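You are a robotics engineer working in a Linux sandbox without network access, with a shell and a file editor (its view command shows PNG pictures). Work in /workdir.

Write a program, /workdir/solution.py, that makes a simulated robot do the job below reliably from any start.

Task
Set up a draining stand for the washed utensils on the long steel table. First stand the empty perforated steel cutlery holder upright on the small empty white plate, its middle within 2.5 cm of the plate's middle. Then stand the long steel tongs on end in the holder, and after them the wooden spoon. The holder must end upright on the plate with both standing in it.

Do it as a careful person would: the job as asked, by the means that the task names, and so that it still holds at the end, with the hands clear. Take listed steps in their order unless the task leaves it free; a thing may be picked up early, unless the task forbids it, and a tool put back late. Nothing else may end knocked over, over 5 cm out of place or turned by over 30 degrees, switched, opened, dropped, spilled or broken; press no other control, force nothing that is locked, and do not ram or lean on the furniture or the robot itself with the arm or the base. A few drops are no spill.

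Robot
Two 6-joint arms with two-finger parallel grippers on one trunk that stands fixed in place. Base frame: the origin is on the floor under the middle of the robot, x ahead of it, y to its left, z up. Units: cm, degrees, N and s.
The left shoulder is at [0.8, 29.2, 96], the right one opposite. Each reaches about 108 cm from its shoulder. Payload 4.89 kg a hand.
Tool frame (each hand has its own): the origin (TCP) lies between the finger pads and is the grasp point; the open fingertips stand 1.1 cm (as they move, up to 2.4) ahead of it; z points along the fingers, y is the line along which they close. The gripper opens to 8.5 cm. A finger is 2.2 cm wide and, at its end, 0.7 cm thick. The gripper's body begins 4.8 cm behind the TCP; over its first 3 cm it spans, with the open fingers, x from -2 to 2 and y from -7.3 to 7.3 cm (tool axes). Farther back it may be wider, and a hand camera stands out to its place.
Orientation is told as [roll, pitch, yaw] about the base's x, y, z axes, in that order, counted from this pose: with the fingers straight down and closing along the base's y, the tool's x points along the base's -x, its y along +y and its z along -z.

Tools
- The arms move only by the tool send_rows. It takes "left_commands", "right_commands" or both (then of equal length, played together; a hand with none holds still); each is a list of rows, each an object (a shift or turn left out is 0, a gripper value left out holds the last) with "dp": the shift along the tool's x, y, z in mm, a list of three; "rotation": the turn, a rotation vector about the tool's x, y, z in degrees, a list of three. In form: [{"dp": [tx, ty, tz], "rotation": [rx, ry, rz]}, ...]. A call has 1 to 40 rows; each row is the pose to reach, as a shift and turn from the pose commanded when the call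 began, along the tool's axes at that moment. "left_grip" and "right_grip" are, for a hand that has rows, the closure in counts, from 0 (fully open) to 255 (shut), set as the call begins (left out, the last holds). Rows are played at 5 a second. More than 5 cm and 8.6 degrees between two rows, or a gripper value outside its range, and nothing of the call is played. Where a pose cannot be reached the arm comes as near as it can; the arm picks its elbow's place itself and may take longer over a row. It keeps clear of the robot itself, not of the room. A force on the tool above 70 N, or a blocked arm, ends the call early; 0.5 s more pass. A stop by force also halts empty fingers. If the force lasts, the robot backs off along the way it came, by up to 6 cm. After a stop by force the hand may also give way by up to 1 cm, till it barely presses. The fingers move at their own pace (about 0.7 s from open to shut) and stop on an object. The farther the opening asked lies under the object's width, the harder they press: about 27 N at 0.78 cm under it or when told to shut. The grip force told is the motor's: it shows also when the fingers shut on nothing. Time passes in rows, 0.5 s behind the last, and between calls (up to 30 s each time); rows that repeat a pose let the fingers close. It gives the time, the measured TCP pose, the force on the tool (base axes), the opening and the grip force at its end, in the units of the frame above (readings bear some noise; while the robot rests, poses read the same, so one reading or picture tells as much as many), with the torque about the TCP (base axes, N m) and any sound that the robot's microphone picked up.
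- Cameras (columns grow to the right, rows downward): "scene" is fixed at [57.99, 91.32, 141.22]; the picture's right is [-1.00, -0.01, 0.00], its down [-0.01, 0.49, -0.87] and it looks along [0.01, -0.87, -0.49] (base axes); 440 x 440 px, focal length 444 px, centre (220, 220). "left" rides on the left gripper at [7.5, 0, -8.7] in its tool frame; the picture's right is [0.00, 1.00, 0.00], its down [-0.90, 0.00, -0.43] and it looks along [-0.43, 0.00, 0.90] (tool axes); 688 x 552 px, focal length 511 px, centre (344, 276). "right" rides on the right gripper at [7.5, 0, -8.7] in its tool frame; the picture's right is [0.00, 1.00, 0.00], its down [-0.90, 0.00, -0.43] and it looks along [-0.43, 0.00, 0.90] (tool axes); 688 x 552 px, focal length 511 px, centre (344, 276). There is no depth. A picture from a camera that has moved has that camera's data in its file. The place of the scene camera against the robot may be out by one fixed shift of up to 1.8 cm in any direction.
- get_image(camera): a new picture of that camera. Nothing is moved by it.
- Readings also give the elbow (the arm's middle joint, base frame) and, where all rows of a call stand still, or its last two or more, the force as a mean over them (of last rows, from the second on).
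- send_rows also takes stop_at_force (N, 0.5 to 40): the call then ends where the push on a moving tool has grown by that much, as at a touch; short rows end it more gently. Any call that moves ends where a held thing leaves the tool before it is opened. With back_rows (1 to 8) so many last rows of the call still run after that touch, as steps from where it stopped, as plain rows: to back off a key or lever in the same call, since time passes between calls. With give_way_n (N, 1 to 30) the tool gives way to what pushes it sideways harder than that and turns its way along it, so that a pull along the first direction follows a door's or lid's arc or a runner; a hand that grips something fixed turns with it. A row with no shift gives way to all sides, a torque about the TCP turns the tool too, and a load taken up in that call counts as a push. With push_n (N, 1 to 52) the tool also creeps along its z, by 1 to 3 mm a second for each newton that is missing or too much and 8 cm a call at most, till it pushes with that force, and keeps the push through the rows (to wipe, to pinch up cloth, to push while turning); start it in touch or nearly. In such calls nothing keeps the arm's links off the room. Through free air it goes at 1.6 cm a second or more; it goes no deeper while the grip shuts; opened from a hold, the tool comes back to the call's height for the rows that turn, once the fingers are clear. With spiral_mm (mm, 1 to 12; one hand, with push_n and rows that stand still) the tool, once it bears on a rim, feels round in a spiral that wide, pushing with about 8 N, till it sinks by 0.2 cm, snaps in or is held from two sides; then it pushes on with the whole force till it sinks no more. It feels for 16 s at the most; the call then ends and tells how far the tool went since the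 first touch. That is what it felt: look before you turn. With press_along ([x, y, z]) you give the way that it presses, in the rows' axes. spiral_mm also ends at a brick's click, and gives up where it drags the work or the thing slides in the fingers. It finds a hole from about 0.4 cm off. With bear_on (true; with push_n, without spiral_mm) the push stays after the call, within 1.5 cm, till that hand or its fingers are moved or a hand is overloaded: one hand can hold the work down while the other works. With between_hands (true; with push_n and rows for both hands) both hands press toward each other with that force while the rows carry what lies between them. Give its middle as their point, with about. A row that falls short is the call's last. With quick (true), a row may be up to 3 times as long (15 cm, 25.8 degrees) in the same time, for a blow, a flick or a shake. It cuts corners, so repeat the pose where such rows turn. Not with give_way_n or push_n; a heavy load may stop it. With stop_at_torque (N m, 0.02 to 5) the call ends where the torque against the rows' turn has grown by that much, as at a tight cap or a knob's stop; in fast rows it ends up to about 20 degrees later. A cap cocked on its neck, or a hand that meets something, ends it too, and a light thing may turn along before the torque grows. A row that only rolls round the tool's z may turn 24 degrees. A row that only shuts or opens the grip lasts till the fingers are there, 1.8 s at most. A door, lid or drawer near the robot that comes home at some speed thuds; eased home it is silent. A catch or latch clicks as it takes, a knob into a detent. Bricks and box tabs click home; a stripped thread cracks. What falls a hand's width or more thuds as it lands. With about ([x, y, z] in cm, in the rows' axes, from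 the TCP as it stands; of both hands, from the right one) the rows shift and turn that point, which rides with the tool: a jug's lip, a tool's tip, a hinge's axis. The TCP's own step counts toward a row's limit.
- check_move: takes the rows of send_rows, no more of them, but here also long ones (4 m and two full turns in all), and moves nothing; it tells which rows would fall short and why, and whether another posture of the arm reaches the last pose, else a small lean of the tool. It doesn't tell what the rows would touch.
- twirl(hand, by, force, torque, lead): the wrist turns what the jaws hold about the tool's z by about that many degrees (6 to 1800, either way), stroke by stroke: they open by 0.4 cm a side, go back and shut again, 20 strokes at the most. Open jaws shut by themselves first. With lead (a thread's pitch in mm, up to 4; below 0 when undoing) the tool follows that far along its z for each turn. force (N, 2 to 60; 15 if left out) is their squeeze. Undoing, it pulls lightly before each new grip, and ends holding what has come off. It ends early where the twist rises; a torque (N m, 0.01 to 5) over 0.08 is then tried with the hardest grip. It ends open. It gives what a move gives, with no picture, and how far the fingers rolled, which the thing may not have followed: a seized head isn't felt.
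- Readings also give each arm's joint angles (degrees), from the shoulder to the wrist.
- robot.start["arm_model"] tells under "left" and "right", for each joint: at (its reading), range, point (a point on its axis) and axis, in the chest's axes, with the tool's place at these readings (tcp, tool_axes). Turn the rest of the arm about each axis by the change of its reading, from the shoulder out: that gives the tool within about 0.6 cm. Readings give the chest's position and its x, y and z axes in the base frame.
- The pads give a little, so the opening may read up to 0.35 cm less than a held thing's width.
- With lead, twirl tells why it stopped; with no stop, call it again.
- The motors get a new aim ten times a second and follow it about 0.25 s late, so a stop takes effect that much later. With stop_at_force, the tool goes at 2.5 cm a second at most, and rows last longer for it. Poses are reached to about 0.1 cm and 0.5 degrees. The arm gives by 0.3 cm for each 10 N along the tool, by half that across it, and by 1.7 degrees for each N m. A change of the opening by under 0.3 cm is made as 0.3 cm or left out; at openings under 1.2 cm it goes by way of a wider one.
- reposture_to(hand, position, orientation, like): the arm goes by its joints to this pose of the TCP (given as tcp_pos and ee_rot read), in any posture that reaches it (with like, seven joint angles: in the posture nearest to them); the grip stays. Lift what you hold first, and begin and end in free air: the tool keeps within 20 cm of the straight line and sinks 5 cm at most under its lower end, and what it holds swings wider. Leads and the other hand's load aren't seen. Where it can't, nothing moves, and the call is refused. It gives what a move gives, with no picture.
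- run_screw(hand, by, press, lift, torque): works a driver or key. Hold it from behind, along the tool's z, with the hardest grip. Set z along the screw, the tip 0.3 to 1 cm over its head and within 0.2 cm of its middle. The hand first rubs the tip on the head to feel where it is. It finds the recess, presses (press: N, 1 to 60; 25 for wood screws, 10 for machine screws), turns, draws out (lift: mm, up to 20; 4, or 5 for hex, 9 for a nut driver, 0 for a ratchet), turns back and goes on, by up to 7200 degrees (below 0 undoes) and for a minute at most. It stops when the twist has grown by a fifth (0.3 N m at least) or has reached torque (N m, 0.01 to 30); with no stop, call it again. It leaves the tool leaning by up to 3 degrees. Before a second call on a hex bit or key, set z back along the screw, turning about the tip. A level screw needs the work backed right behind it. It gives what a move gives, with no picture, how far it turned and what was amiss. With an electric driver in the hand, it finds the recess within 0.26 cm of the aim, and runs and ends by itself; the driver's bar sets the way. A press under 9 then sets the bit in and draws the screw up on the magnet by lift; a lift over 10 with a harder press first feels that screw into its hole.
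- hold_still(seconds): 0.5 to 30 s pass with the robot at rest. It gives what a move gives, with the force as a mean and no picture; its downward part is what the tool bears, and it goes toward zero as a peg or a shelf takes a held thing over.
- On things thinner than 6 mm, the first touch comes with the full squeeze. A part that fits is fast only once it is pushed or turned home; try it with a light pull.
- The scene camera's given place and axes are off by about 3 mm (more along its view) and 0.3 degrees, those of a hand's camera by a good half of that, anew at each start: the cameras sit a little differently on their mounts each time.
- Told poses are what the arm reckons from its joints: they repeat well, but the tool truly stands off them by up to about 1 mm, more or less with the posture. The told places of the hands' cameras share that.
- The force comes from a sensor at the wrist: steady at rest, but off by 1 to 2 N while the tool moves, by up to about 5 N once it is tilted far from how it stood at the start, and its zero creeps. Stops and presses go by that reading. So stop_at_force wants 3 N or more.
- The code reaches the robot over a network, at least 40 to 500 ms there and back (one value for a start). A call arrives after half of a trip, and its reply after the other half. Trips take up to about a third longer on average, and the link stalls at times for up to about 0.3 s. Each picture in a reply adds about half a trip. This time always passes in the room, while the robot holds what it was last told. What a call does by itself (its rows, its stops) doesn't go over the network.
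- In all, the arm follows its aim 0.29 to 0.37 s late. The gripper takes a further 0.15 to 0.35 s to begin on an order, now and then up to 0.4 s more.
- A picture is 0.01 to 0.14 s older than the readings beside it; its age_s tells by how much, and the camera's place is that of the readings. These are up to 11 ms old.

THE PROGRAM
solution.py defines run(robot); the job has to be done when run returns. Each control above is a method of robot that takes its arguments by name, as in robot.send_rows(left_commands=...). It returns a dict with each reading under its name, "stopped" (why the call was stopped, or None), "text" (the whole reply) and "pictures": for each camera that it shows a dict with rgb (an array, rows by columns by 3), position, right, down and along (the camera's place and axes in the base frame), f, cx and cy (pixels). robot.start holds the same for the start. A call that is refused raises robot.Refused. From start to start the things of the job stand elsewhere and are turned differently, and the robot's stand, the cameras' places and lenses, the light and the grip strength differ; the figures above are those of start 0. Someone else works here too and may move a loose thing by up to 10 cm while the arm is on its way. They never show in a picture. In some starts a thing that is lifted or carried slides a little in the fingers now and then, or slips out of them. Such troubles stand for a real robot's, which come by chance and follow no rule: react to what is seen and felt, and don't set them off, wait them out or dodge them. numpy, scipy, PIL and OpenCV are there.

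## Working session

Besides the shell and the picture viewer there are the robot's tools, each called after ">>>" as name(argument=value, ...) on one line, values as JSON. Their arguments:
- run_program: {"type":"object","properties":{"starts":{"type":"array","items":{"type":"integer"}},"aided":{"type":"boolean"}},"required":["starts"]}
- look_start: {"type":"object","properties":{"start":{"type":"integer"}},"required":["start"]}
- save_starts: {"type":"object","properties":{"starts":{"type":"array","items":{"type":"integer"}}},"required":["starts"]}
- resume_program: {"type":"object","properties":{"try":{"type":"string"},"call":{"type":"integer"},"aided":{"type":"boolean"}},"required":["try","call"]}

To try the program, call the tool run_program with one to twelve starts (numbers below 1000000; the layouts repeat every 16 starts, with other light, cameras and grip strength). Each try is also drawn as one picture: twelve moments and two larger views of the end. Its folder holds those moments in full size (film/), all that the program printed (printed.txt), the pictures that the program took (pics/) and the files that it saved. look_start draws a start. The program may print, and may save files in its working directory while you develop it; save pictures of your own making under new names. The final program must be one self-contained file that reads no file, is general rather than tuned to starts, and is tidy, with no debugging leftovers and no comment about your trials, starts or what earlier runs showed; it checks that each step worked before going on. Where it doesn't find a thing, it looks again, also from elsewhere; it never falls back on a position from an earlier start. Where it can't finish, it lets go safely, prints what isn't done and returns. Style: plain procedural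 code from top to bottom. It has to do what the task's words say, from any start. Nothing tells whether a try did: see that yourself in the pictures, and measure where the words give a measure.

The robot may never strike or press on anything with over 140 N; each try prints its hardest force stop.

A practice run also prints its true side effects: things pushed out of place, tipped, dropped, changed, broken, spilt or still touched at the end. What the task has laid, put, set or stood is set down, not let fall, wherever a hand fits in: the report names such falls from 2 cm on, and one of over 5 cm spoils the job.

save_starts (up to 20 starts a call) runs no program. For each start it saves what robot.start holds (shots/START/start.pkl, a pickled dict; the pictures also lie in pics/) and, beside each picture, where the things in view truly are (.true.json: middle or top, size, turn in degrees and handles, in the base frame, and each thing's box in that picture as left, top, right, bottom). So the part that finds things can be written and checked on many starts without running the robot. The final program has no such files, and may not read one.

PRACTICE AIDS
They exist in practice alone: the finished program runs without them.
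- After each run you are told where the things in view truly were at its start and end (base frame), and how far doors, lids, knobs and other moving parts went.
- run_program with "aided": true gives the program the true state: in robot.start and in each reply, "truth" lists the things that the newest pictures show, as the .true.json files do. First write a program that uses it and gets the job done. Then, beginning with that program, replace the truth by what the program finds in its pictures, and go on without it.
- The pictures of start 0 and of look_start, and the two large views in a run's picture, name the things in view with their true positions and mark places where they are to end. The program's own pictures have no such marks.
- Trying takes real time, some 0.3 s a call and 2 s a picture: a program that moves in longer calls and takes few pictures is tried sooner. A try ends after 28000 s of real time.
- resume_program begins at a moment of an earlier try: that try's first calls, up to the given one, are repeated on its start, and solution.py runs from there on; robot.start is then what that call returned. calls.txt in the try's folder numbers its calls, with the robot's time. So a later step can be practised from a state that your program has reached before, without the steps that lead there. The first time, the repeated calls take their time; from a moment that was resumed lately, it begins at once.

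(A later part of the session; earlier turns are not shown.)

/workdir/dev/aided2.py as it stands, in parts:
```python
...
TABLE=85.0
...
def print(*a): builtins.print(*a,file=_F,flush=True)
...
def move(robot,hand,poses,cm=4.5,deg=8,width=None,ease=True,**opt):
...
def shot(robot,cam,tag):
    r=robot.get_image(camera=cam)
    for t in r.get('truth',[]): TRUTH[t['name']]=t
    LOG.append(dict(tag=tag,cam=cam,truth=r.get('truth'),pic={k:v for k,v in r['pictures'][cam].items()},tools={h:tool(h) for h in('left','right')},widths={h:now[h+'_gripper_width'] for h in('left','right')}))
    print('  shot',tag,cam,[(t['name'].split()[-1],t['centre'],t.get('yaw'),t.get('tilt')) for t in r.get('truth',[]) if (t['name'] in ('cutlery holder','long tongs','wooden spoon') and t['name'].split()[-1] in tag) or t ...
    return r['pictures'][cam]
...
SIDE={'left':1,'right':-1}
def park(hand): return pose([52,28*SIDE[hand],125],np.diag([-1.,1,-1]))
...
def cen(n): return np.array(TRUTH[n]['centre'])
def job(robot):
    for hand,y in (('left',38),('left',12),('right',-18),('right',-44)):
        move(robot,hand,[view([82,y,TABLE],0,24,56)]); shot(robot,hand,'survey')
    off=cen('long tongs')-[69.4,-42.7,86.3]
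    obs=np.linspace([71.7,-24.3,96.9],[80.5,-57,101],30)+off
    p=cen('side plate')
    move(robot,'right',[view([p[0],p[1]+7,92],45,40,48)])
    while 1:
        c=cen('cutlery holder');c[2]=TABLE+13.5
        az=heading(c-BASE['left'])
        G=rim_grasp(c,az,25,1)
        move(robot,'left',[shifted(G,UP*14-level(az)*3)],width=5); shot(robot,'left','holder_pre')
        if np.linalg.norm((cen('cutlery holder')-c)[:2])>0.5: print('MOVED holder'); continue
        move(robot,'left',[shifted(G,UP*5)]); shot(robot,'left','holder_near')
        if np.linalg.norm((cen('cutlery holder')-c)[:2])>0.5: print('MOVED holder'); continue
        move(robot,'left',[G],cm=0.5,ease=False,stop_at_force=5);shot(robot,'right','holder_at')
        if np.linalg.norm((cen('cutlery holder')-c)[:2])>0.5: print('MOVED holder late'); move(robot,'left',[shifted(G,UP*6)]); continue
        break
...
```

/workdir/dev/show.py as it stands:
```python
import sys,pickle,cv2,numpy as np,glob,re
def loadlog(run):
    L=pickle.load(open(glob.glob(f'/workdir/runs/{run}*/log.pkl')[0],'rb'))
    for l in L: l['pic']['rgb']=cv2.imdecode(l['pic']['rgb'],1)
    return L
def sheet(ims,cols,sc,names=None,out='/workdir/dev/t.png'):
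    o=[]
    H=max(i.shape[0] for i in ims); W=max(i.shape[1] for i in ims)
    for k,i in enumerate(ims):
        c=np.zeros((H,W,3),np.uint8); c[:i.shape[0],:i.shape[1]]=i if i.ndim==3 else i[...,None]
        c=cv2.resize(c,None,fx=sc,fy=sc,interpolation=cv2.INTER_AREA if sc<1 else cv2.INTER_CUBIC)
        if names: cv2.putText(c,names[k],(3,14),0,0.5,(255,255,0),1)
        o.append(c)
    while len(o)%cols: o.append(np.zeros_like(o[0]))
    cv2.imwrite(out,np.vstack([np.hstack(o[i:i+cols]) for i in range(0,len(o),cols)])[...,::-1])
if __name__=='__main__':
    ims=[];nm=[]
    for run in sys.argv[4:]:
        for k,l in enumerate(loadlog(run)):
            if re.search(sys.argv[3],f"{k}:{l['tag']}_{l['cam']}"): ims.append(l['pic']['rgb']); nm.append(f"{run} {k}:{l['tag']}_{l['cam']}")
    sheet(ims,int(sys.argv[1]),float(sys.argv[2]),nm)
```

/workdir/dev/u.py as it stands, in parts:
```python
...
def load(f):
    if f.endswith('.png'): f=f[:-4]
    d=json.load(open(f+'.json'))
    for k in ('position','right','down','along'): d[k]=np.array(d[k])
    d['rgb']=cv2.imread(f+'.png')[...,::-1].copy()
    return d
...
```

View /workdir/dev/t1.png

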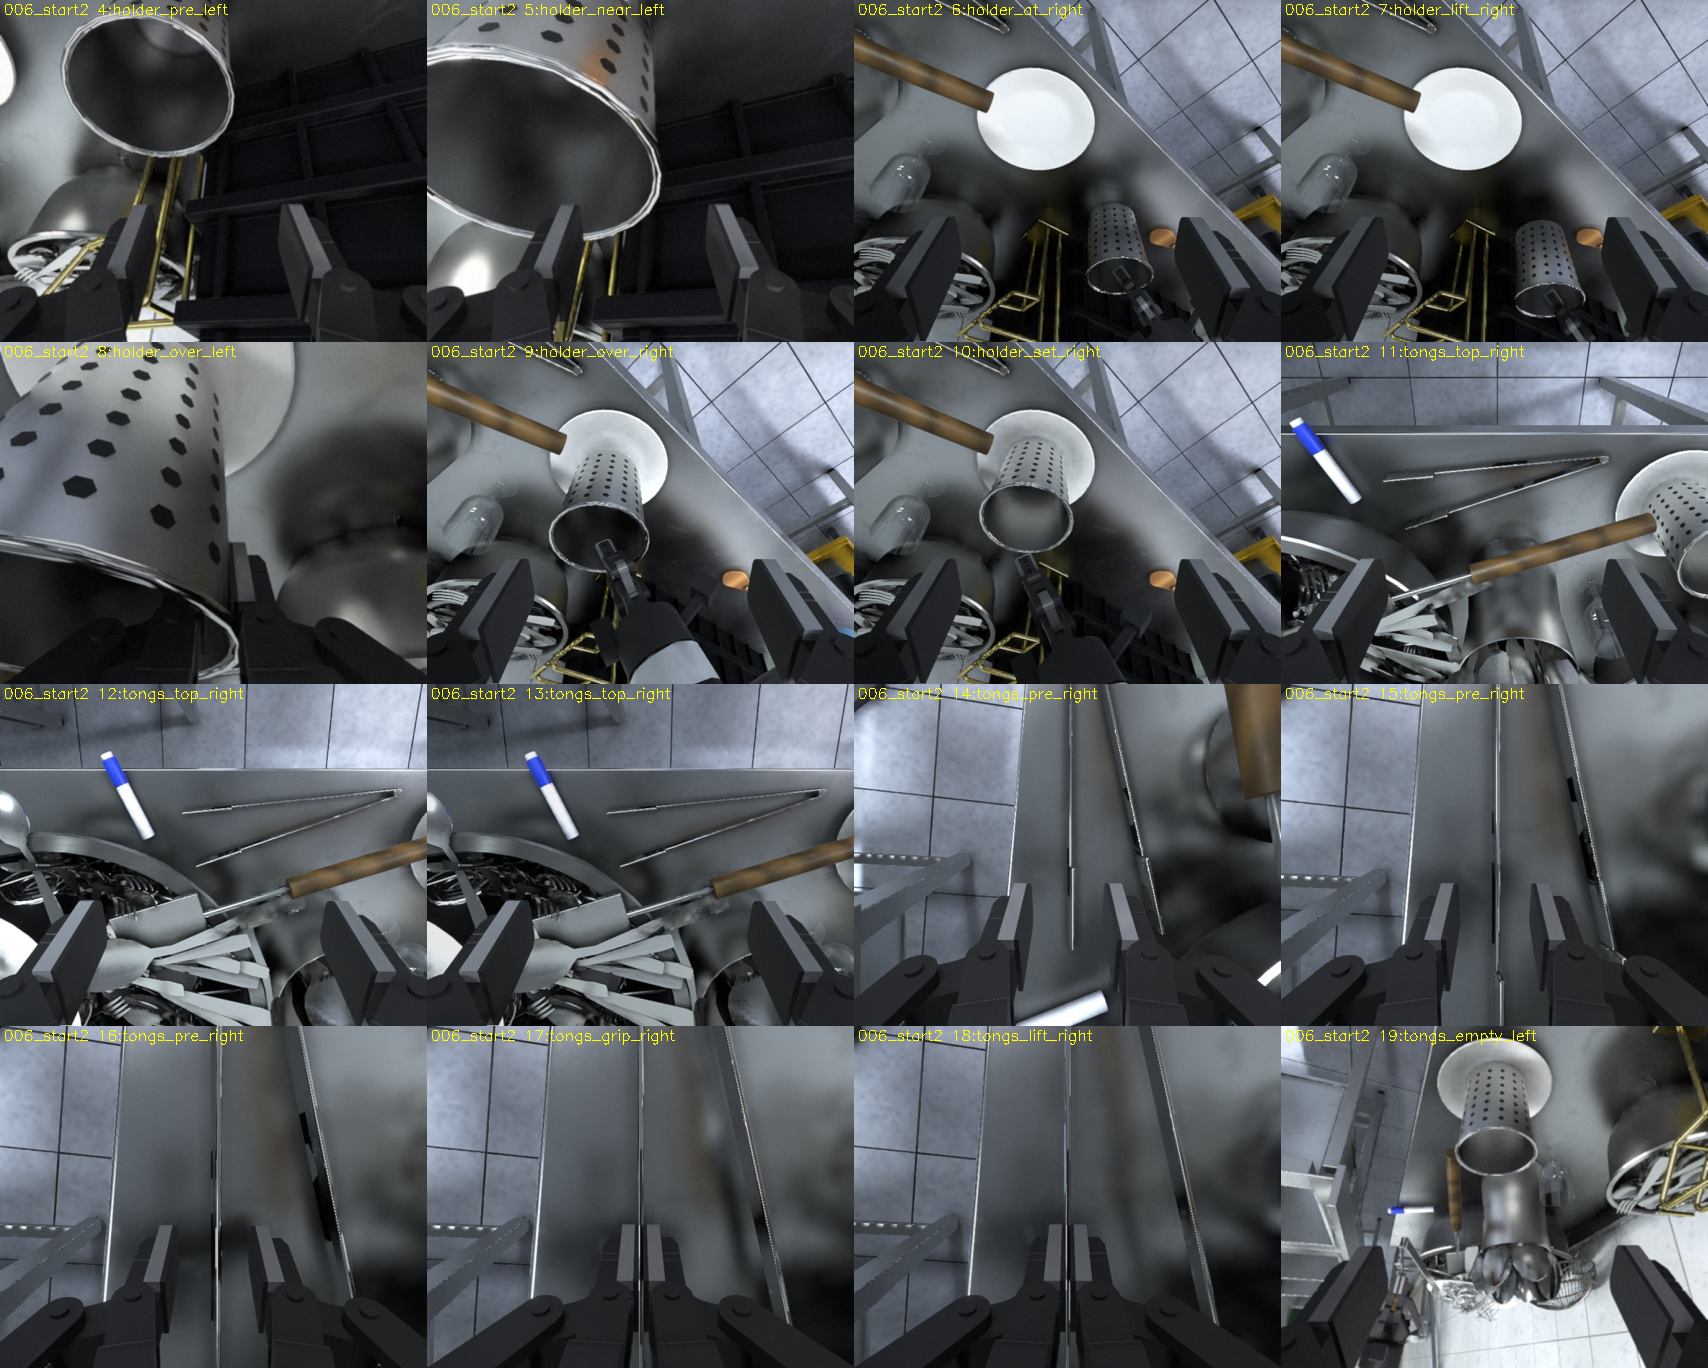

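View /workdir/dev/t.png

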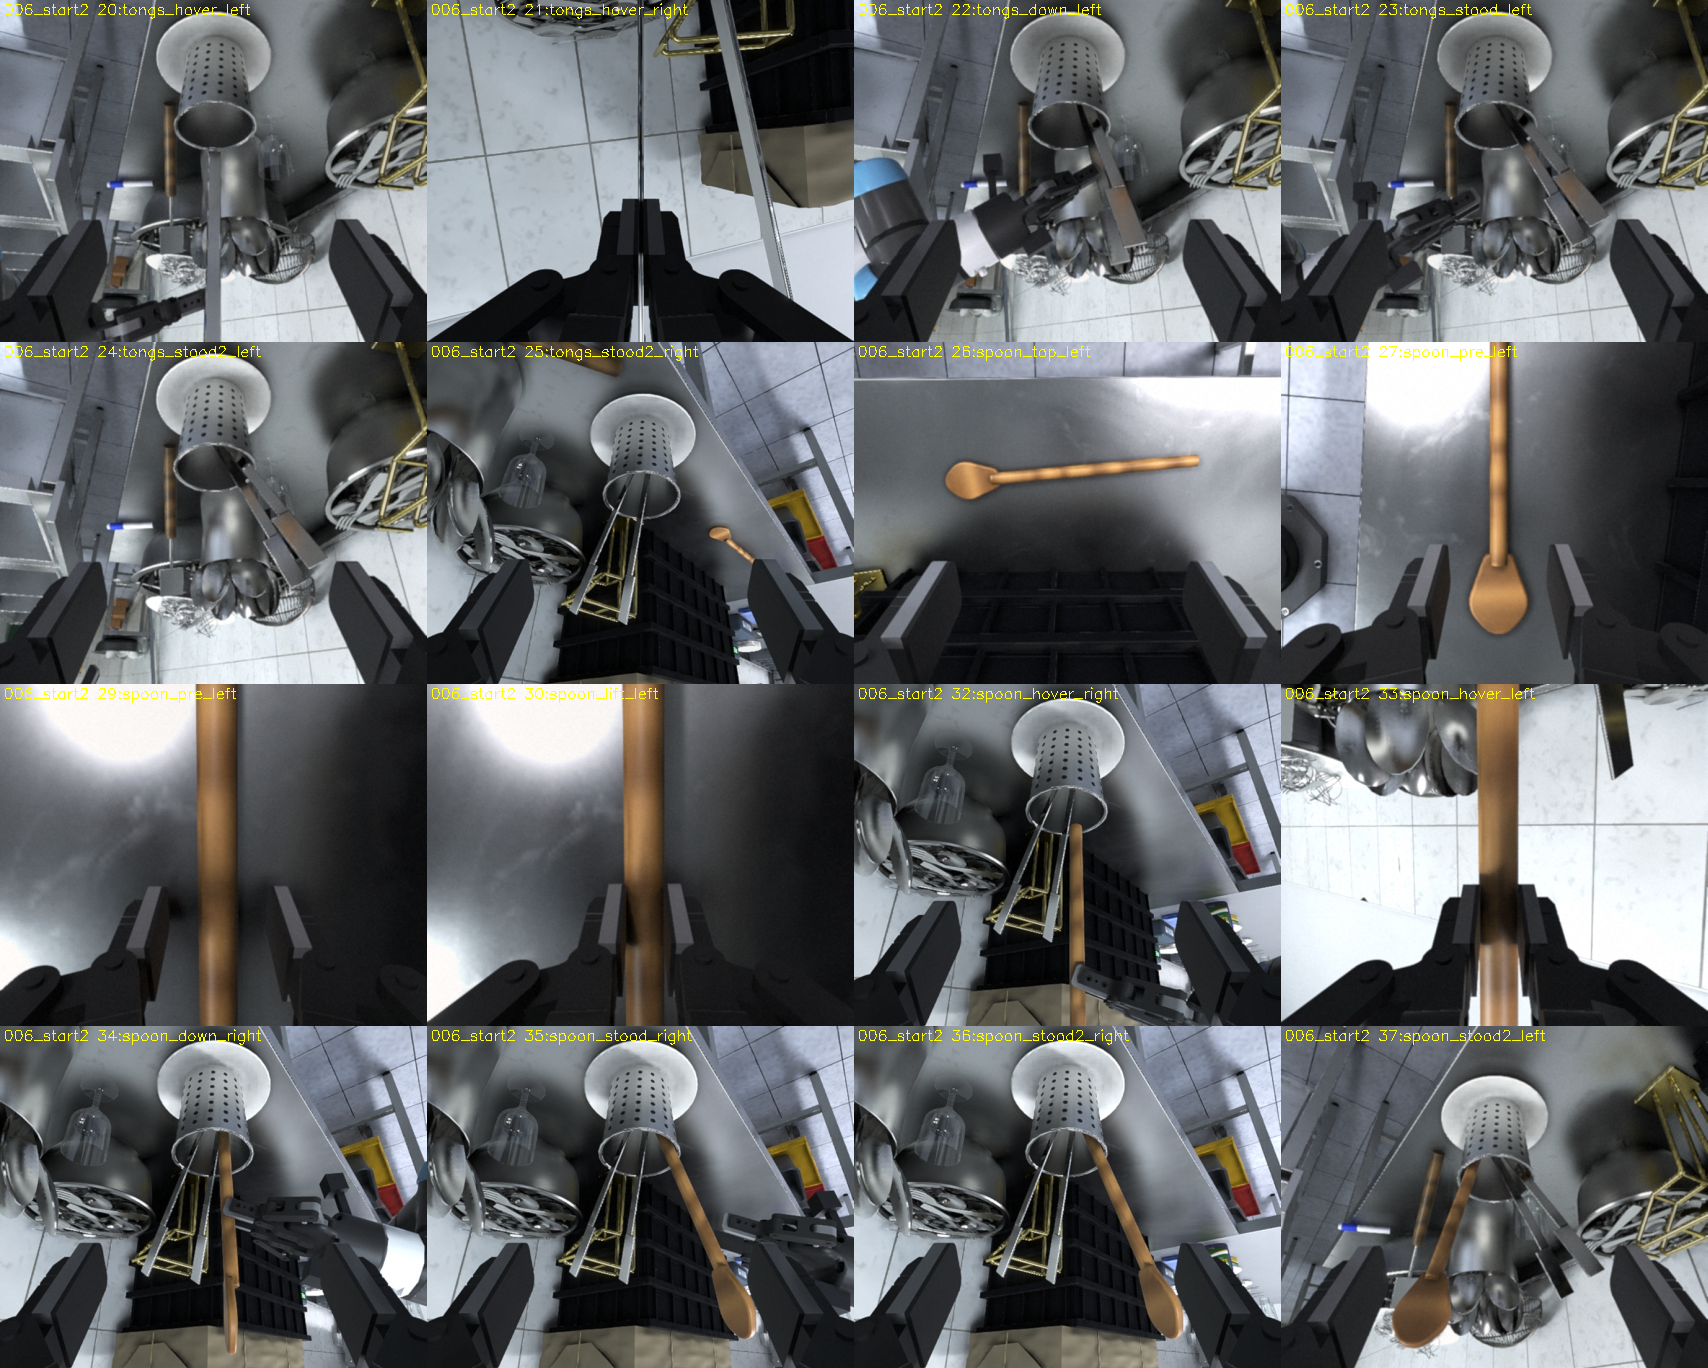

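```bash
cd /workdir/dev; cat > kin.py <<'E'
import pickle,numpy as np,cv2
S=pickle.load(open('/workdir/shots/0/start.pkl','rb'))
AM=S['arm_model']
if __name__=='__main__':
    print(AM['right']); print({k:(v if not isinstance(v,dict) else '..') for k,v in S.items() if k not in('text',)})
E
python3 kin.py; grep -n "err [1-9]" ../runs/006_start*/out.txt | cut -c1-220 | head -20
```

```text
{'at': [12.38, -9.76, 0.0, 85.05, 75.29, 89.99, 12.39], 'range': [[-170.0, 170.0], [-95.0, 112.0], [0.0, 0.0], [2.0, 164.0], [-66.0, 273.0], [-170.0, 170.0], [-175.0, 175.0]], 'point': [[6.0, -42.0, 0.0], [3.04, -28.52, 0.0], [3.04, -28.52, 0.0], [-1.18, -42.86, 41.89], [35.85, -34.73, 51.84], [33.13, -22.33, 51.84], [42.89, -20.18, 41.84]], 'axis': [[0.0, 0.0, 1.0], [-0.2144, 0.9767, 0.0], [0.0, 0.0, 0.0], [-0.2144, 0.9767, 0.0], [0.2144, -0.9767, 0.0], [-0.9767, -0.2144, 0.0], [0.0, 0.0001, -1.0]], 'slides': [False, False, False, False, False, False, False], 'tcp': [42.89, -20.18, 27.63], 'tool_axes': [[-1.0, 0.0001, 0.0], [0.0001, 1.0, 0.0001], [0.0, 0.0001, -1.0]]}
{'stopped': None, 'time': 0.0, 'left_tcp_pos': [35.56, 15.49, 130.35], 'left_ee_rot': [0.0, 0.0, -0.1], 'left_contact_force': [0.0, 0.0, 0.0], 'left_torque': [0.0, 0.0, 0.0], 'left_gripper_width': 8.52, 'left_finger_force': 0.1, 'left_joint angles': [22.2, -10.9, 0.0, 75.5, 64.5, 90.0, 22.1], 'left_elbow': [-1.73, 44.38, 137.7], 'right_tcp_pos': [42.89, -20.19, 123.64], 'right_ee_rot': [0.0, 0.0, 0.0], 'right_contact_force': [0.0, 0.0, 0.0], 'right_torque': [0.0, 0.0, 0.0], 'right_gripper_width': 8.52, 'right_finger_force': 0.1, 'right_joint angles': [12.4, -9.8, 0.0, 85.0, 75.3, 90.0, 12.4], 'right_elbow': [-1.2, -42.9, 137.88], 'chest position': [-0.01, -0.0, 96.02], 'chest axes': [[1.0, -0.0002, 0.0], [0.0002, 1.0, 0.0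], [0.0, 0.0, 1.0]], 'pictures': '..', 'arm_model': '..'}
../runs/006_start1/out.txt:24:t=38.7 left [84.14, 4.43, 97.83] err 1.76 0.2 F [-0.1, 0.9, 0.3] T [-0.07, -0.08, -0.03] w 0.76 41.5 q [13.9, 42.7, 0.0, 64.3, 130.1, 79.7, -12.3]
../runs/006_start1/out.txt:31:t=52.1 right [74.79, -53.92, 122.82] err 3.84 3.9 F [0.2, 0.4, -0.7] T [-0.04, 0.07, 0.03] w 8.52 0.1 q [-19.8, 47.1, 0.0, 6.3, 44.5, 93.1, -19.3]
../runs/006_start1/out.txt:33:t=53.4 right [74.91, -53.55, 122.76] err 18.36 13.9 F [0.1, 0.1, -0.6] T [-0.01, 0.04, 0.02] w 8.52 0.0 q [-19.5, 47.5, 0.0, 5.8, 44.2, 93.1, -19.0]
../runs/006_start2/out.txt:24:t=38.9 left [83.64, -10.99, 97.74] err 1.66 0.1 F [-0.9, -0.5, 0.6] T [0.15, -0.16, 0.12] w 0.88 39.3 q [23.6, 54.9, 0.0, 42.2, 120.7, 80.4, -10.9]
../runs/006_start2/out.txt:31:t=51.9 right [74.85, -53.89, 122.95] err 3.79 4.1 F [-0.3, 1.1, 0.5] T [-0.14, -0.03, 0.0] w 8.52 0.0 q [-19.7, 47.6, 0.0, 5.2, 44.1, 93.3, -19.4]
../runs/006_start2/out.txt:33:t=53.4 right [74.9, -53.49, 122.85] err 18.30 14.0 F [0.2, 1.1, 0.9] T [-0.16, 0.01, 0.01] w 8.52 0.1 q [-19.4, 47.2, 0.0, 6.3, 44.6, 93.3, -19.1]
../runs/006_start2/out.txt:58:t=96.0 right [83.6, -17.02, 105.77] err 1.93 0.3 F [1.7, -1.8, 1.1] T [0.08, 0.21, 0.28] w 0.24 34.5 q [4.6, 30.7, 0.0, 93.5, 180.6, 77.4, -0.9]
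../runs/006_start2/out.txt:88:t=147.1 left [76.19, -15.24, 109.94] err 3.78 5.2 F [-2.0, -1.8, -0.7] T [0.09, -0.03, 0.31] w 1.6 40.1 q [28.7, 42.8, 0.0, 76.3, 190.7, 82.7, -5.2]
../runs/006_start2/out.txt:90:t=148.5 left [76.17, -15.24, 109.93] err 6.55 4.9 F [-1.9, -2.6, -0.1] T [-0.13, -0.07, 0.27] w 1.6 40.1 q [28.7, 42.9, 0.0, 76.4, 191.0, 82.6, -5.3]
../runs/006_start3/out.txt:29:t=45.5 left [77.14, -5.68, 97.8] err 1.72 0.2 F [0.3, 0.3, 0.4] T [-0.01, -0.06, 0.03] w 0.88 23.1 q [21.9, 41.2, 0.0, 67.0, 131.4, 79.9, -12.4]
../runs/006_start3/out.txt:38:t=60.9 right [70.13, -44.53, 123.8] err 8.07 4.2 F [0.7, 0.9, 0.9] T [-0.12, 0.03, 0.0] w 8.52 0.1 q [-12.7, 48.1, 0.0, 1.3, 30.6, 94.2, -12.0]
../runs/006_start3/out.txt:63:t=103.6 right [77.03, -11.44, 105.78] err 1.92 0.3 F [0.1, -1.1, 1.6] T [-0.04, 0.04, 0.17] w 0.23 17.9 q [9.1, 25.9, 0.0, 101.1, 183.1, 76.9, -1.8]
../runs/006_start3/out.txt:93:t=157.5 left [69.51, -10.27, 109.75] err 3.56 4.8 F [-1.1, -0.7, 1.6] T [-0.05, 0.32, 0.07] w 1.6 22.7 q [27.5, 33.0, 0.0, 93.7, 197.4, 81.5, -6.4]
../runs/006_start3/out.txt:95:t=159.2 left [69.47, -10.34, 109.63] err 6.24 3.8 F [-0.5, -0.5, 0.9] T [-0.07, 0.17, 0.06] w 1.6 22.5 q [27.7, 33.4, 0.0, 93.8, 198.7, 81.9, -7.0]
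../runs/006_start6/out.txt:24:t=37.4 left [70.79, -16.1, 97.81] err 1.73 0.3 F [-0.3, 0.7, -0.2] T [-0.07, -0.11, 0.07] w 0.8 35.4 q [30.1, 43.2, 0.0, 63.5, 129.9, 79.7, -12.1]
../runs/006_start6/out.txt:33:t=52.2 right [69.9, -50.49, 123.84] err 9.06 4.8 F [-0.3, -0.4, 0.5] T [0.01, -0.08, 0.0] w 8.53 0.1 q [-17.4, 46.1, 0.0, 5.5, 33.8, 95.6, -16.7]
```

```bash
cd /workdir/dev; cat > kin.py <<'E'
import pickle,numpy as np,cv2
from scipy.optimize import least_squares
S=pickle.load(open('/workdir/shots/0/start.pkl','rb'))
AM=S['arm_model']
UP=np.array([0,0,1.])
def unit(v): return np.asarray(v,float)/np.linalg.norm(v)
def level(az): return np.array([np.cos(np.radians(az)),np.sin(np.radians(az)),0.])
def turn(axis,deg): return cv2.Rodrigues(unit(axis)*np.radians(deg))[0]
def pose(p,R):
    T=np.eye(4);T[:3,:3]=R;T[:3,3]=p;return T
def fk(hand,q):
    m=AM[hand];T=np.eye(4)
    for k in (0,1,3,4,5,6):
        R=turn(m['axis'][k],q[k]-m['at'][k]);p=np.array(m['point'][k]);T=T@pose(p-R@p,R)
    T=T@pose(m['tcp'],np.array(m['tool_axes']).T);T[2,3]+=96.02;return T
def ik(hand,T,q0=None):
    m=AM[hand];idx=[0,1,3,4,5,6];q0=np.array(m['at'] if q0 is None else q0,float)
    lo=np.array(m['range'])[idx,0];hi=np.array(m['range'])[idx,1]
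    def f(x):
        q=q0.copy();q[idx]=x;A=fk(hand,q);return np.r_[A[:3,3]-T[:3,3],30*cv2.Rodrigues(A[:3,:3].T@T[:3,:3])[0].ravel()]
    r=least_squares(f,np.clip(q0[idx],lo+1e-3,hi-1e-3),bounds=(lo,hi));q=q0.copy();q[idx]=r.x
    return q.round(0),round(np.linalg.norm(r.fun),2)
def view(target,az,slant,dist):
    along=level(az)*np.sin(np.radians(slant))-UP*np.cos(np.radians(slant))
    R=turn(UP,az)@turn([0,1,0],-(slant-25.4))@np.diag([-1.,1,-1])
    return pose(np.asarray(target)-along*dist-R@[7.5,0,-8.7],R)
if __name__=='__main__':
  for hand in ('right',):
    for x,y in ((74,-42),(74,-20),(74,-58),(80,-42)):
      for az,sl,d in ((0,24,54),(0,15,48),(0,40,54),(90,24,46),(-90,24,46),(130,5,46),(-130,5,46),(140,-5,48),(-140,-5,48),(140,10,46),(-140,10,46)):
        T=view([x,y,85],az,sl,d); cam=T[:3,3]+T[:3,:3]@[7.5,0,-8.7]
        q0=np.array(AM[hand]['at']);q0[6]-=az
        print(hand,(x,y),az,sl,d,'tcp',T[:3,3].round(0),'cam',cam.round(0),*ik(hand,T,q0))
E
python3 kin.py
```

```text
right (74, -42) 0 24 54 tcp [ 59. -42. 125.] cam [ 52. -42. 134.] [-14.   6.   0.  66.  71.  90. -14.] 0.0
right (74, -42) 0 15 48 tcp [ 67. -42. 121.] cam [ 62. -42. 131.] [-12.  24.   0.  48.  62.  92. -12.] 0.0
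right (74, -42) 0 40 54 tcp [ 49. -42. 120.] cam [ 39. -42. 126.] [-21. -20.   0. 103.  96.  85. -21.] 0.0
right (74, -42) 90 24 46 tcp [ 74. -53. 118.] cam [ 74. -61. 127.] [ -20.   27.    0.   51.   78.   91. -110.] 0.0
right (74, -42) -90 24 46 tcp [ 74. -31. 118.] cam [ 74. -23. 127.] [-2. 27.  0. 51. 77. 89. 88.] 0.0
right (74, -42) 130 5 46 tcp [ 74. -42. 120.] cam [ 77. -45. 131.] [  -6.   17.    0.   67.  100.  104. -138.] 0.0
right (74, -42) -130 5 46 tcp [ 74. -42. 120.] cam [ 77. -39. 131.] [-18.  17.   0.  66.  91.  71. 113.] 0.0
right (74, -42) 140 -5 48 tcp [ 69. -38. 122.] cam [ 71. -39. 133.] [  -2.    7.    0.   83.  115.  108. -146.] 0.0
right (74, -42) -140 -5 48 tcp [ 69. -46. 122.] cam [ 71. -45. 133.] [-27.   6.   0.  81. 100.  62. 117.] 0.0
right (74, -42) 140 10 46 tcp [ 76. -44. 120.] cam [ 80. -47. 130.] [ -10.   21.    0.   61.   96.   98. -151.] 0.0
right (74, -42) -140 10 46 tcp [ 76. -40. 120.] cam [ 80. -37. 130.] [-14.  21.   0.  60.  90.  78. 127.] 0.0
right (74, -20) 0 24 54 tcp [ 59. -20. 125.] cam [ 52. -20. 134.] [ 9. 13.  0. 59. 70. 90.  9.] 0.0
right (74, -20) 0 15 48 tcp [ 67. -20. 121.] cam [ 62. -20. 131.] [ 7. 31.  0. 37. 58. 89.  7.] 0.0
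right (74, -20) 0 40 54 tcp [ 49. -20. 120.] cam [ 39. -20. 126.] [ 13. -11.   0.  97. 100.  93.  12.] 0.0
right (74, -20) 90 24 46 tcp [ 74. -31. 118.] cam [ 74. -39. 127.] [ -2.  27.   0.  50.  78.  91. -92.] 0.0
right (74, -20) -90 24 46 tcp [ 74.  -9. 118.] cam [ 74.  -1. 127.] [ 16.  41.   0.  28.  69.  89. 106.] 0.0
right (74, -20) 130 5 46 tcp [ 74. -20. 120.] cam [ 77. -23. 131.] [  13.   27.    0.   53.   89.  108. -118.] 0.0
right (74, -20) -130 5 46 tcp [ 74. -20. 120.] cam [ 77. -17. 131.] [  2.  20.   0.  64.  98.  75. 134.] 0.0
right (74, -20) 140 -5 48 tcp [ 69. -16. 122.] cam [ 71. -17. 133.] [  20.   19.    0.   67.  102.  116. -124.] 0.0
right (74, -20) -140 -5 48 tcp [ 69. -24. 122.] cam [ 71. -23. 133.] [ -4.   6.   0.  83. 113.  70. 141.] 0.0
right (74, -20) 140 10 46 tcp [ 76. -22. 120.] cam [ 80. -25. 130.] [   9.   28.    0.   50.   88.  102. -132.] 0.0
right (74, -20) -140 10 46 tcp [ 76. -18. 120.] cam [ 80. -15. 130.] [  6.  26.   0.  54.  93.  81. 147.] 0.0
right (74, -58) 0 24 54 tcp [ 59. -58. 125.] cam [ 52. -58. 134.] [-30.  10.   0.  62.  71.  91. -30.] 0.0
right (74, -58) 0 15 48 tcp [ 67. -58. 121.] cam [ 62. -58. 131.] [-25.  27.   0.  43.  61.  94. -25.] 0.0
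right (74, -58) 0 40 54 tcp [ 49. -58. 120.] cam [ 39. -58. 126.] [-43. -15.   0.  99.  94.  80. -42.] 0.0
right (74, -58) 90 24 46 tcp [ 74. -69. 118.] cam [ 74. -77. 127.] [ -32.   35.    0.   38.   74.   91. -122.] 0.0
right (74, -58) -90 24 46 tcp [ 74. -47. 118.] cam [ 74. -39. 127.] [-16.  26.   0.  52.  78.  89.  74.] 0.0
right (74, -58) 130 5 46 tcp [ 74. -58. 120.] cam [ 77. -61. 131.] [ -21.   18.    0.   67.  103.  100. -152.] 0.0
right (74, -58) -130 5 46 tcp [ 74. -58. 120.] cam [ 77. -55. 131.] [-31.  23.   0.  57.  83.  70.  99.] 0.0
right (74, -58) 140 -5 48 tcp [ 69. -54. 122.] cam [ 71. -55. 133.] [ -19.    6.    0.   85.  120.  101. -161.] 0.0
right (74, -58) -140 -5 48 tcp [ 69. -62. 122.] cam [ 71. -61. 133.] [-40.  14.   0.  70.  90.  60. 101.] 0.0
right (74, -58) 140 10 46 tcp [ 76. -60. 120.] cam [ 80. -63. 130.] [ -24.   24.    0.   58.   96.   94. -164.] 0.0
right (74, -58) -140 10 46 tcp [ 76. -56. 120.] cam [ 80. -53. 130.] [-27.  25.   0.  53.  85.  76. 114.] 0.0
right (80, -42) 0 24 54 tcp [ 65. -42. 125.] cam [ 58. -42. 134.] [-13.  16.   0.  55.  69.  90. -13.] 0.0
right (80, -42) 0 15 48 tcp [ 73. -42. 121.] cam [ 68. -42. 131.] [-11.  36.   0.  28.  54.  92. -11.] 0.0
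right (80, -42) 0 40 54 tcp [ 55. -42. 120.] cam [ 45. -42. 126.] [-18. -11.   0.  97.  99.  85. -18.] 0.0
right (80, -42) 90 24 46 tcp [ 80. -53. 118.] cam [ 80. -61. 127.] [ -19.   39.    0.   32.   71.   91. -109.] 0.0
right (80, -42) -90 24 46 tcp [ 80. -31. 118.] cam [ 80. -23. 127.] [-2. 39.  0. 31. 70. 89. 88.] 0.0
right (80, -42) 130 5 46 tcp [ 80. -42. 120.] cam [ 83. -45. 131.] [  -6.   27.    0.   54.   96.  104. -138.] 0.0
right (80, -42) -130 5 46 tcp [ 80. -42. 120.] cam [ 83. -39. 131.] [-17.  27.   0.  52.  88.  71. 115.] 0.0
right (80, -42) 140 -5 48 tcp [ 75. -38. 122.] cam [ 77. -39. 133.] [  -1.   15.    0.   73.  113.  108. -145.] 0.0
right (80, -42) -140 -5 48 tcp [ 75. -46. 122.] cam [ 77. -45. 133.] [-24.  15.   0.  71. 100.  63. 120.] 0.0
right (80, -42) 140 10 46 tcp [ 82. -44. 120.] cam [ 86. -47. 130.] [  -9.   32.    0.   46.   90.   98. -150.] 0.0
right (80, -42) -140 10 46 tcp [ 82. -40. 120.] cam [ 86. -37. 130.] [-13.  32.   0.  45.  86.  78. 128.] 0.0
```

```bash
cd /workdir; python3 - <<'E'
s=open('dev/aided2.py').read()
i=s.index('def job(robot):')
s=s[:i]+'''def job(robot):
    for hand,ys in (('left',(2,22,42)),('right',(-18,-38,-58))):
        for y in ys[::2]:
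            move(robot,hand,[view([77,y*0.7+ys[1]*0.3,TABLE],0,42,56)]); shot(robot,hand,'low')
        for y in ys[::-1]:
            move(robot,hand,[view([78,y,TABLE],0,24,54)]); shot(robot,hand,'mid')
        for y in ys:
            move(robot,hand,[view([72 if hand=='left' else 76,y,TABLE],125*SIDE[hand],0,48)]); shot(robot,hand,'top')
        move(robot,hand,[park(hand)])
'''
open('solution.py','w').write(s)
E
```

```text
(no output)
```

>>> run_program(starts=[16,19,20,23,25,28], aided=true)

```text
start 16: the program ran to its end; ended at 59 s after 34 calls; force stops 0; side effects: none; picture: runs/009_start16/film.png
truly, at the start (base frame, cm): cutlery holder middle [82.0, 16.2, 91.8], turned 72.0 degrees; side plate middle [75.6, -5.1, 85.9], turned 14.0 degrees; long tongs middle [69.4, -42.7, 86.3], turned -77.0 degrees; wooden spoon middle [71.0, 30.8, 85.8], turned -90.0 degrees; serving spoon middle [85.0, -37.3, 99.3], turned 136.0 degrees; griddle turner middle [77.2, -44.5, 99.4], turned -75.0 degrees; serving spoon middle [83.3, -40.7, 100.0], turned 119.0 degrees; serving spoon middle [88.7, -34.9, 100.4], turned 99.0 degrees; serving spoon middle [89.9, -37.6, 98.3], turned 75.0 degrees
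truly, at the end (base frame, cm): cutlery holder middle [82.0, 16.2, 91.8], turned 72.0 degrees; side plate middle [75.6, -5.1, 85.9], turned 14.0 degrees; long tongs middle [69.4, -42.7, 86.3], turned -77.0 degrees; wooden spoon middle [71.0, 30.8, 85.8], turned -90.0 degrees; griddle turner middle [77.2, -44.5, 99.4], turned -75.0 degrees; serving spoon middle [83.3, -40.7, 100.0], turned 119.0 degrees; serving spoon middle [85.0, -37.3, 99.3], turned 136.0 degrees; serving spoon middle [88.7, -34.9, 100.4], turned 99.0 degrees; serving spoon middle [85.8, -43.4, 99.7], turned 92.0 degrees
truly, parts that move: tongs arm turns from 0 (shut) to 14 (open) degrees: -0 at the start, -0 to -0 on the way, -0 at the end

start 19: the program ran to its end; ended at 54 s after 34 calls; force stops 0; side effects: none; picture: runs/009_start19/film.png
truly, at the start (base frame, cm): cutlery holder middle [76.6, 12.7, 91.8], turned 75.0 degrees; side plate middle [74.0, -10.0, 85.9], turned -90.0 degrees; long tongs middle [64.4, -42.7, 86.3], turned -77.0 degrees; wooden spoon middle [64.0, 21.8, 85.8], turned 95.0 degrees
truly, at the end (base frame, cm): cutlery holder middle [76.6, 12.7, 91.8], turned 75.0 degrees; side plate middle [74.0, -10.0, 85.9], turned -90.0 degrees; long tongs middle [64.4, -42.7, 86.3], turned -77.0 degrees; wooden spoon middle [64.0, 21.8, 85.8], turned 95.0 degrees; serving spoon middle [78.4, -40.7, 100.0], turned 119.0 degrees; serving spoon middle [80.0, -37.2, 99.3], turned 136.0 degrees; griddle turner middle [72.3, -44.5, 99.4], turned -75.0 degrees; serving spoon middle [83.7, -34.9, 100.4], turned 99.0 degrees; serving spoon middle [80.8, -43.4, 99.7], turned 92.0 degrees; serving spoon middle [84.9, -37.5, 98.3], turned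 75.0 degrees; serving spoon middle [83.5, -45.7, 100.0], turned -66.0 degrees; serving spoon middle [87.2, -44.4, 99.6], turned -10.0 degrees; serving spoon middle [89.8, -37.8, 100.0], turned -26.0 degrees
truly, parts that move: tongs arm turns from 0 (shut) to 14 (open) degrees: -0 at the start, -0 to -0 on the way, -0 at the end

start 20: the program ran to its end; ended at 53 s after 34 calls; force stops 0; side effects: none; picture: runs/009_start20/film.png
truly, at the start (base frame, cm): cutlery holder middle [83.4, 11.3, 91.8], turned 4.0 degrees; side plate middle [80.2, -12.8, 85.9], turned -82.0 degrees; long tongs middle [69.4, -47.7, 86.3], turned -77.0 degrees; wooden spoon middle [71.0, 25.8, 85.8], turned -90.0 degrees
truly, at the end (base frame, cm): cutlery holder middle [83.4, 11.3, 91.8], turned 4.0 degrees; side plate middle [80.2, -12.8, 85.9], turned -82.0 degrees; long tongs middle [69.4, -47.7, 86.3], turned -77.0 degrees; wooden spoon middle [71.0, 25.8, 85.8], turned -90.0 degrees; serving spoon middle [83.3, -45.7, 100.0], turned 119.0 degrees; griddle turner middle [77.2, -49.5, 99.4], turned -75.0 degrees; serving spoon middle [85.0, -42.3, 99.3], turned 136.0 degrees; serving spoon middle [88.7, -39.9, 100.4], turned 99.0 degrees; serving spoon middle [85.8, -48.4, 99.7], turned 92.0 degrees
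truly, parts that move: sanitiser spray trigger turns from 0 (shut) to 20 (open) degrees: -0 at the start, -0 to -0 on the way, -0 at the end; tongs arm turns from 0 (shut) to 14 (open) degrees: -0 at the start, -0 to -0 on the way, -0 at the end

start 23: the program ran to its end; ended at 53 s after 34 calls; force stops 0; side effects: none; picture: runs/009_start23/film.png
truly, at the start (base frame, cm): cutlery holder middle [77.0, 11.0, 91.8], turned -90.0 degrees; side plate middle [70.7, -11.8, 85.9], turned -86.0 degrees; long tongs middle [64.4, -42.7, 86.3], turned -77.0 degrees; wooden spoon middle [66.0, 30.8, 85.8], turned -90.0 degrees; griddle turner middle [72.3, -44.5, 99.4], turned -75.0 degrees; serving spoon middle [78.4, -40.7, 100.0], turned 119.0 degrees; serving spoon middle [80.0, -37.2, 99.3], turned 136.0 degrees
truly, at the end (base frame, cm): cutlery holder middle [77.0, 11.0, 91.8], turned -90.0 degrees; side plate middle [70.7, -11.8, 85.9], turned -86.0 degrees; long tongs middle [64.4, -42.7, 86.3], turned -77.0 degrees; wooden spoon middle [66.0, 30.8, 85.8], turned -90.0 degrees; serving spoon middle [78.4, -40.7, 100.0], turned 119.0 degrees; serving spoon middle [80.0, -37.2, 99.3], turned 136.0 degrees; griddle turner middle [72.3, -44.5, 99.4], turned -75.0 degrees; serving spoon middle [83.7, -34.9, 100.4], turned 99.0 degrees; serving spoon middle [80.8, -43.4, 99.7], turned 92.0 degrees; serving spoon middle [84.9, -37.5, 98.3], turned 75.0 degrees; serving spoon middle [83.5, -45.7, 100.0], turned -66.0 degrees; serving spoon middle [87.2, -44.4, 99.6], turned -10.0 degrees; serving spoon middle [89.8, -37.8, 100.0], turned -26.0 degrees
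truly, parts that move: tongs arm turns from 0 (shut) to 14 (open) degrees: -0 at the start, -0 to -0 on the way, -0 at the end

start 25: the program ran to its end; ended at 55 s after 34 calls; force stops 0; side effects: none; picture: runs/009_start25/film.png
truly, at the start (base frame, cm): cutlery holder middle [64.4, 5.2, 91.8], turned -91.0 degrees; side plate middle [69.2, -16.4, 85.9], turned -49.0 degrees; long tongs middle [64.4, -47.7, 86.3], turned -77.0 degrees; wooden spoon middle [75.4, 32.4, 85.8], turned -102.0 degrees
truly, at the end (base frame, cm): cutlery holder middle [64.4, 5.2, 91.8], turned -91.0 degrees; side plate middle [69.2, -16.4, 85.9], turned -49.0 degrees; long tongs middle [64.4, -47.7, 86.3], turned -77.0 degrees; wooden spoon middle [75.4, 32.4, 85.8], turned -102.0 degrees; serving spoon middle [78.4, -45.7, 100.0], turned 119.0 degrees; serving spoon middle [80.0, -42.2, 99.3], turned 136.0 degrees; griddle turner middle [72.3, -49.5, 99.4], turned -75.0 degrees; serving spoon middle [83.7, -39.9, 100.4], turned 99.0 degrees; serving spoon middle [80.8, -48.4, 99.7], turned 92.0 degrees; serving spoon middle [84.9, -42.5, 98.3], turned 75.0 degrees; serving spoon middle [83.5, -50.7, 100.0], turned -66.0 degrees
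truly, parts that move: sanitiser spray trigger turns from 0 (shut) to 20 (open) degrees: -0 at the start, -0 to -0 on the way, -0 at the end; tongs arm turns from 0 (shut) to 14 (open) degrees: -0 at the start, -0 to -0 on the way, -0 at the end

start 28: the program ran to its end; ended at 57 s after 34 calls; force stops 0; side effects: none; picture: runs/009_start28/film.png
truly, at the start (base frame, cm): cutlery holder middle [82.7, 30.7, 91.8], turned -87.0 degrees; side plate middle [75.6, -1.2, 85.9], turned -165.0 degrees; long tongs middle [69.4, -42.7, 86.3], turned -77.0 degrees; wooden spoon middle [71.0, 30.8, 85.8], turned -90.0 degrees
truly, at the end (base frame, cm): cutlery holder middle [82.7, 30.7, 91.8], turned -87.0 degrees; side plate middle [75.6, -1.2, 85.9], turned -165.0 degrees; long tongs middle [69.4, -42.7, 86.3], turned -77.0 degrees; wooden spoon middle [71.0, 30.8, 85.8], turned -90.0 degrees; griddle turner middle [77.2, -44.5, 99.4], turned -75.0 degrees; serving spoon middle [83.3, -40.7, 100.0], turned 119.0 degrees; serving spoon middle [85.0, -37.3, 99.3], turned 136.0 degrees; serving spoon middle [88.7, -34.9, 100.4], turned 99.0 degrees; serving spoon middle [85.8, -43.4, 99.7], turned 92.0 degrees; serving spoon middle [89.9, -37.6, 98.3], turned 75.0 degrees
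truly, parts that move: tongs arm turns from 0 (shut) to 14 (open) degrees: -0 at the start, -0 to -0 on the way, -0 at the end
```

```bash
cd /workdir/dev; python3 show.py 4 0.62 '.' 009_start23; grep -h "err [1-9]\|STOP" ../runs/009*/out.txt | cut -c1-200
```

```text
(no output)
```

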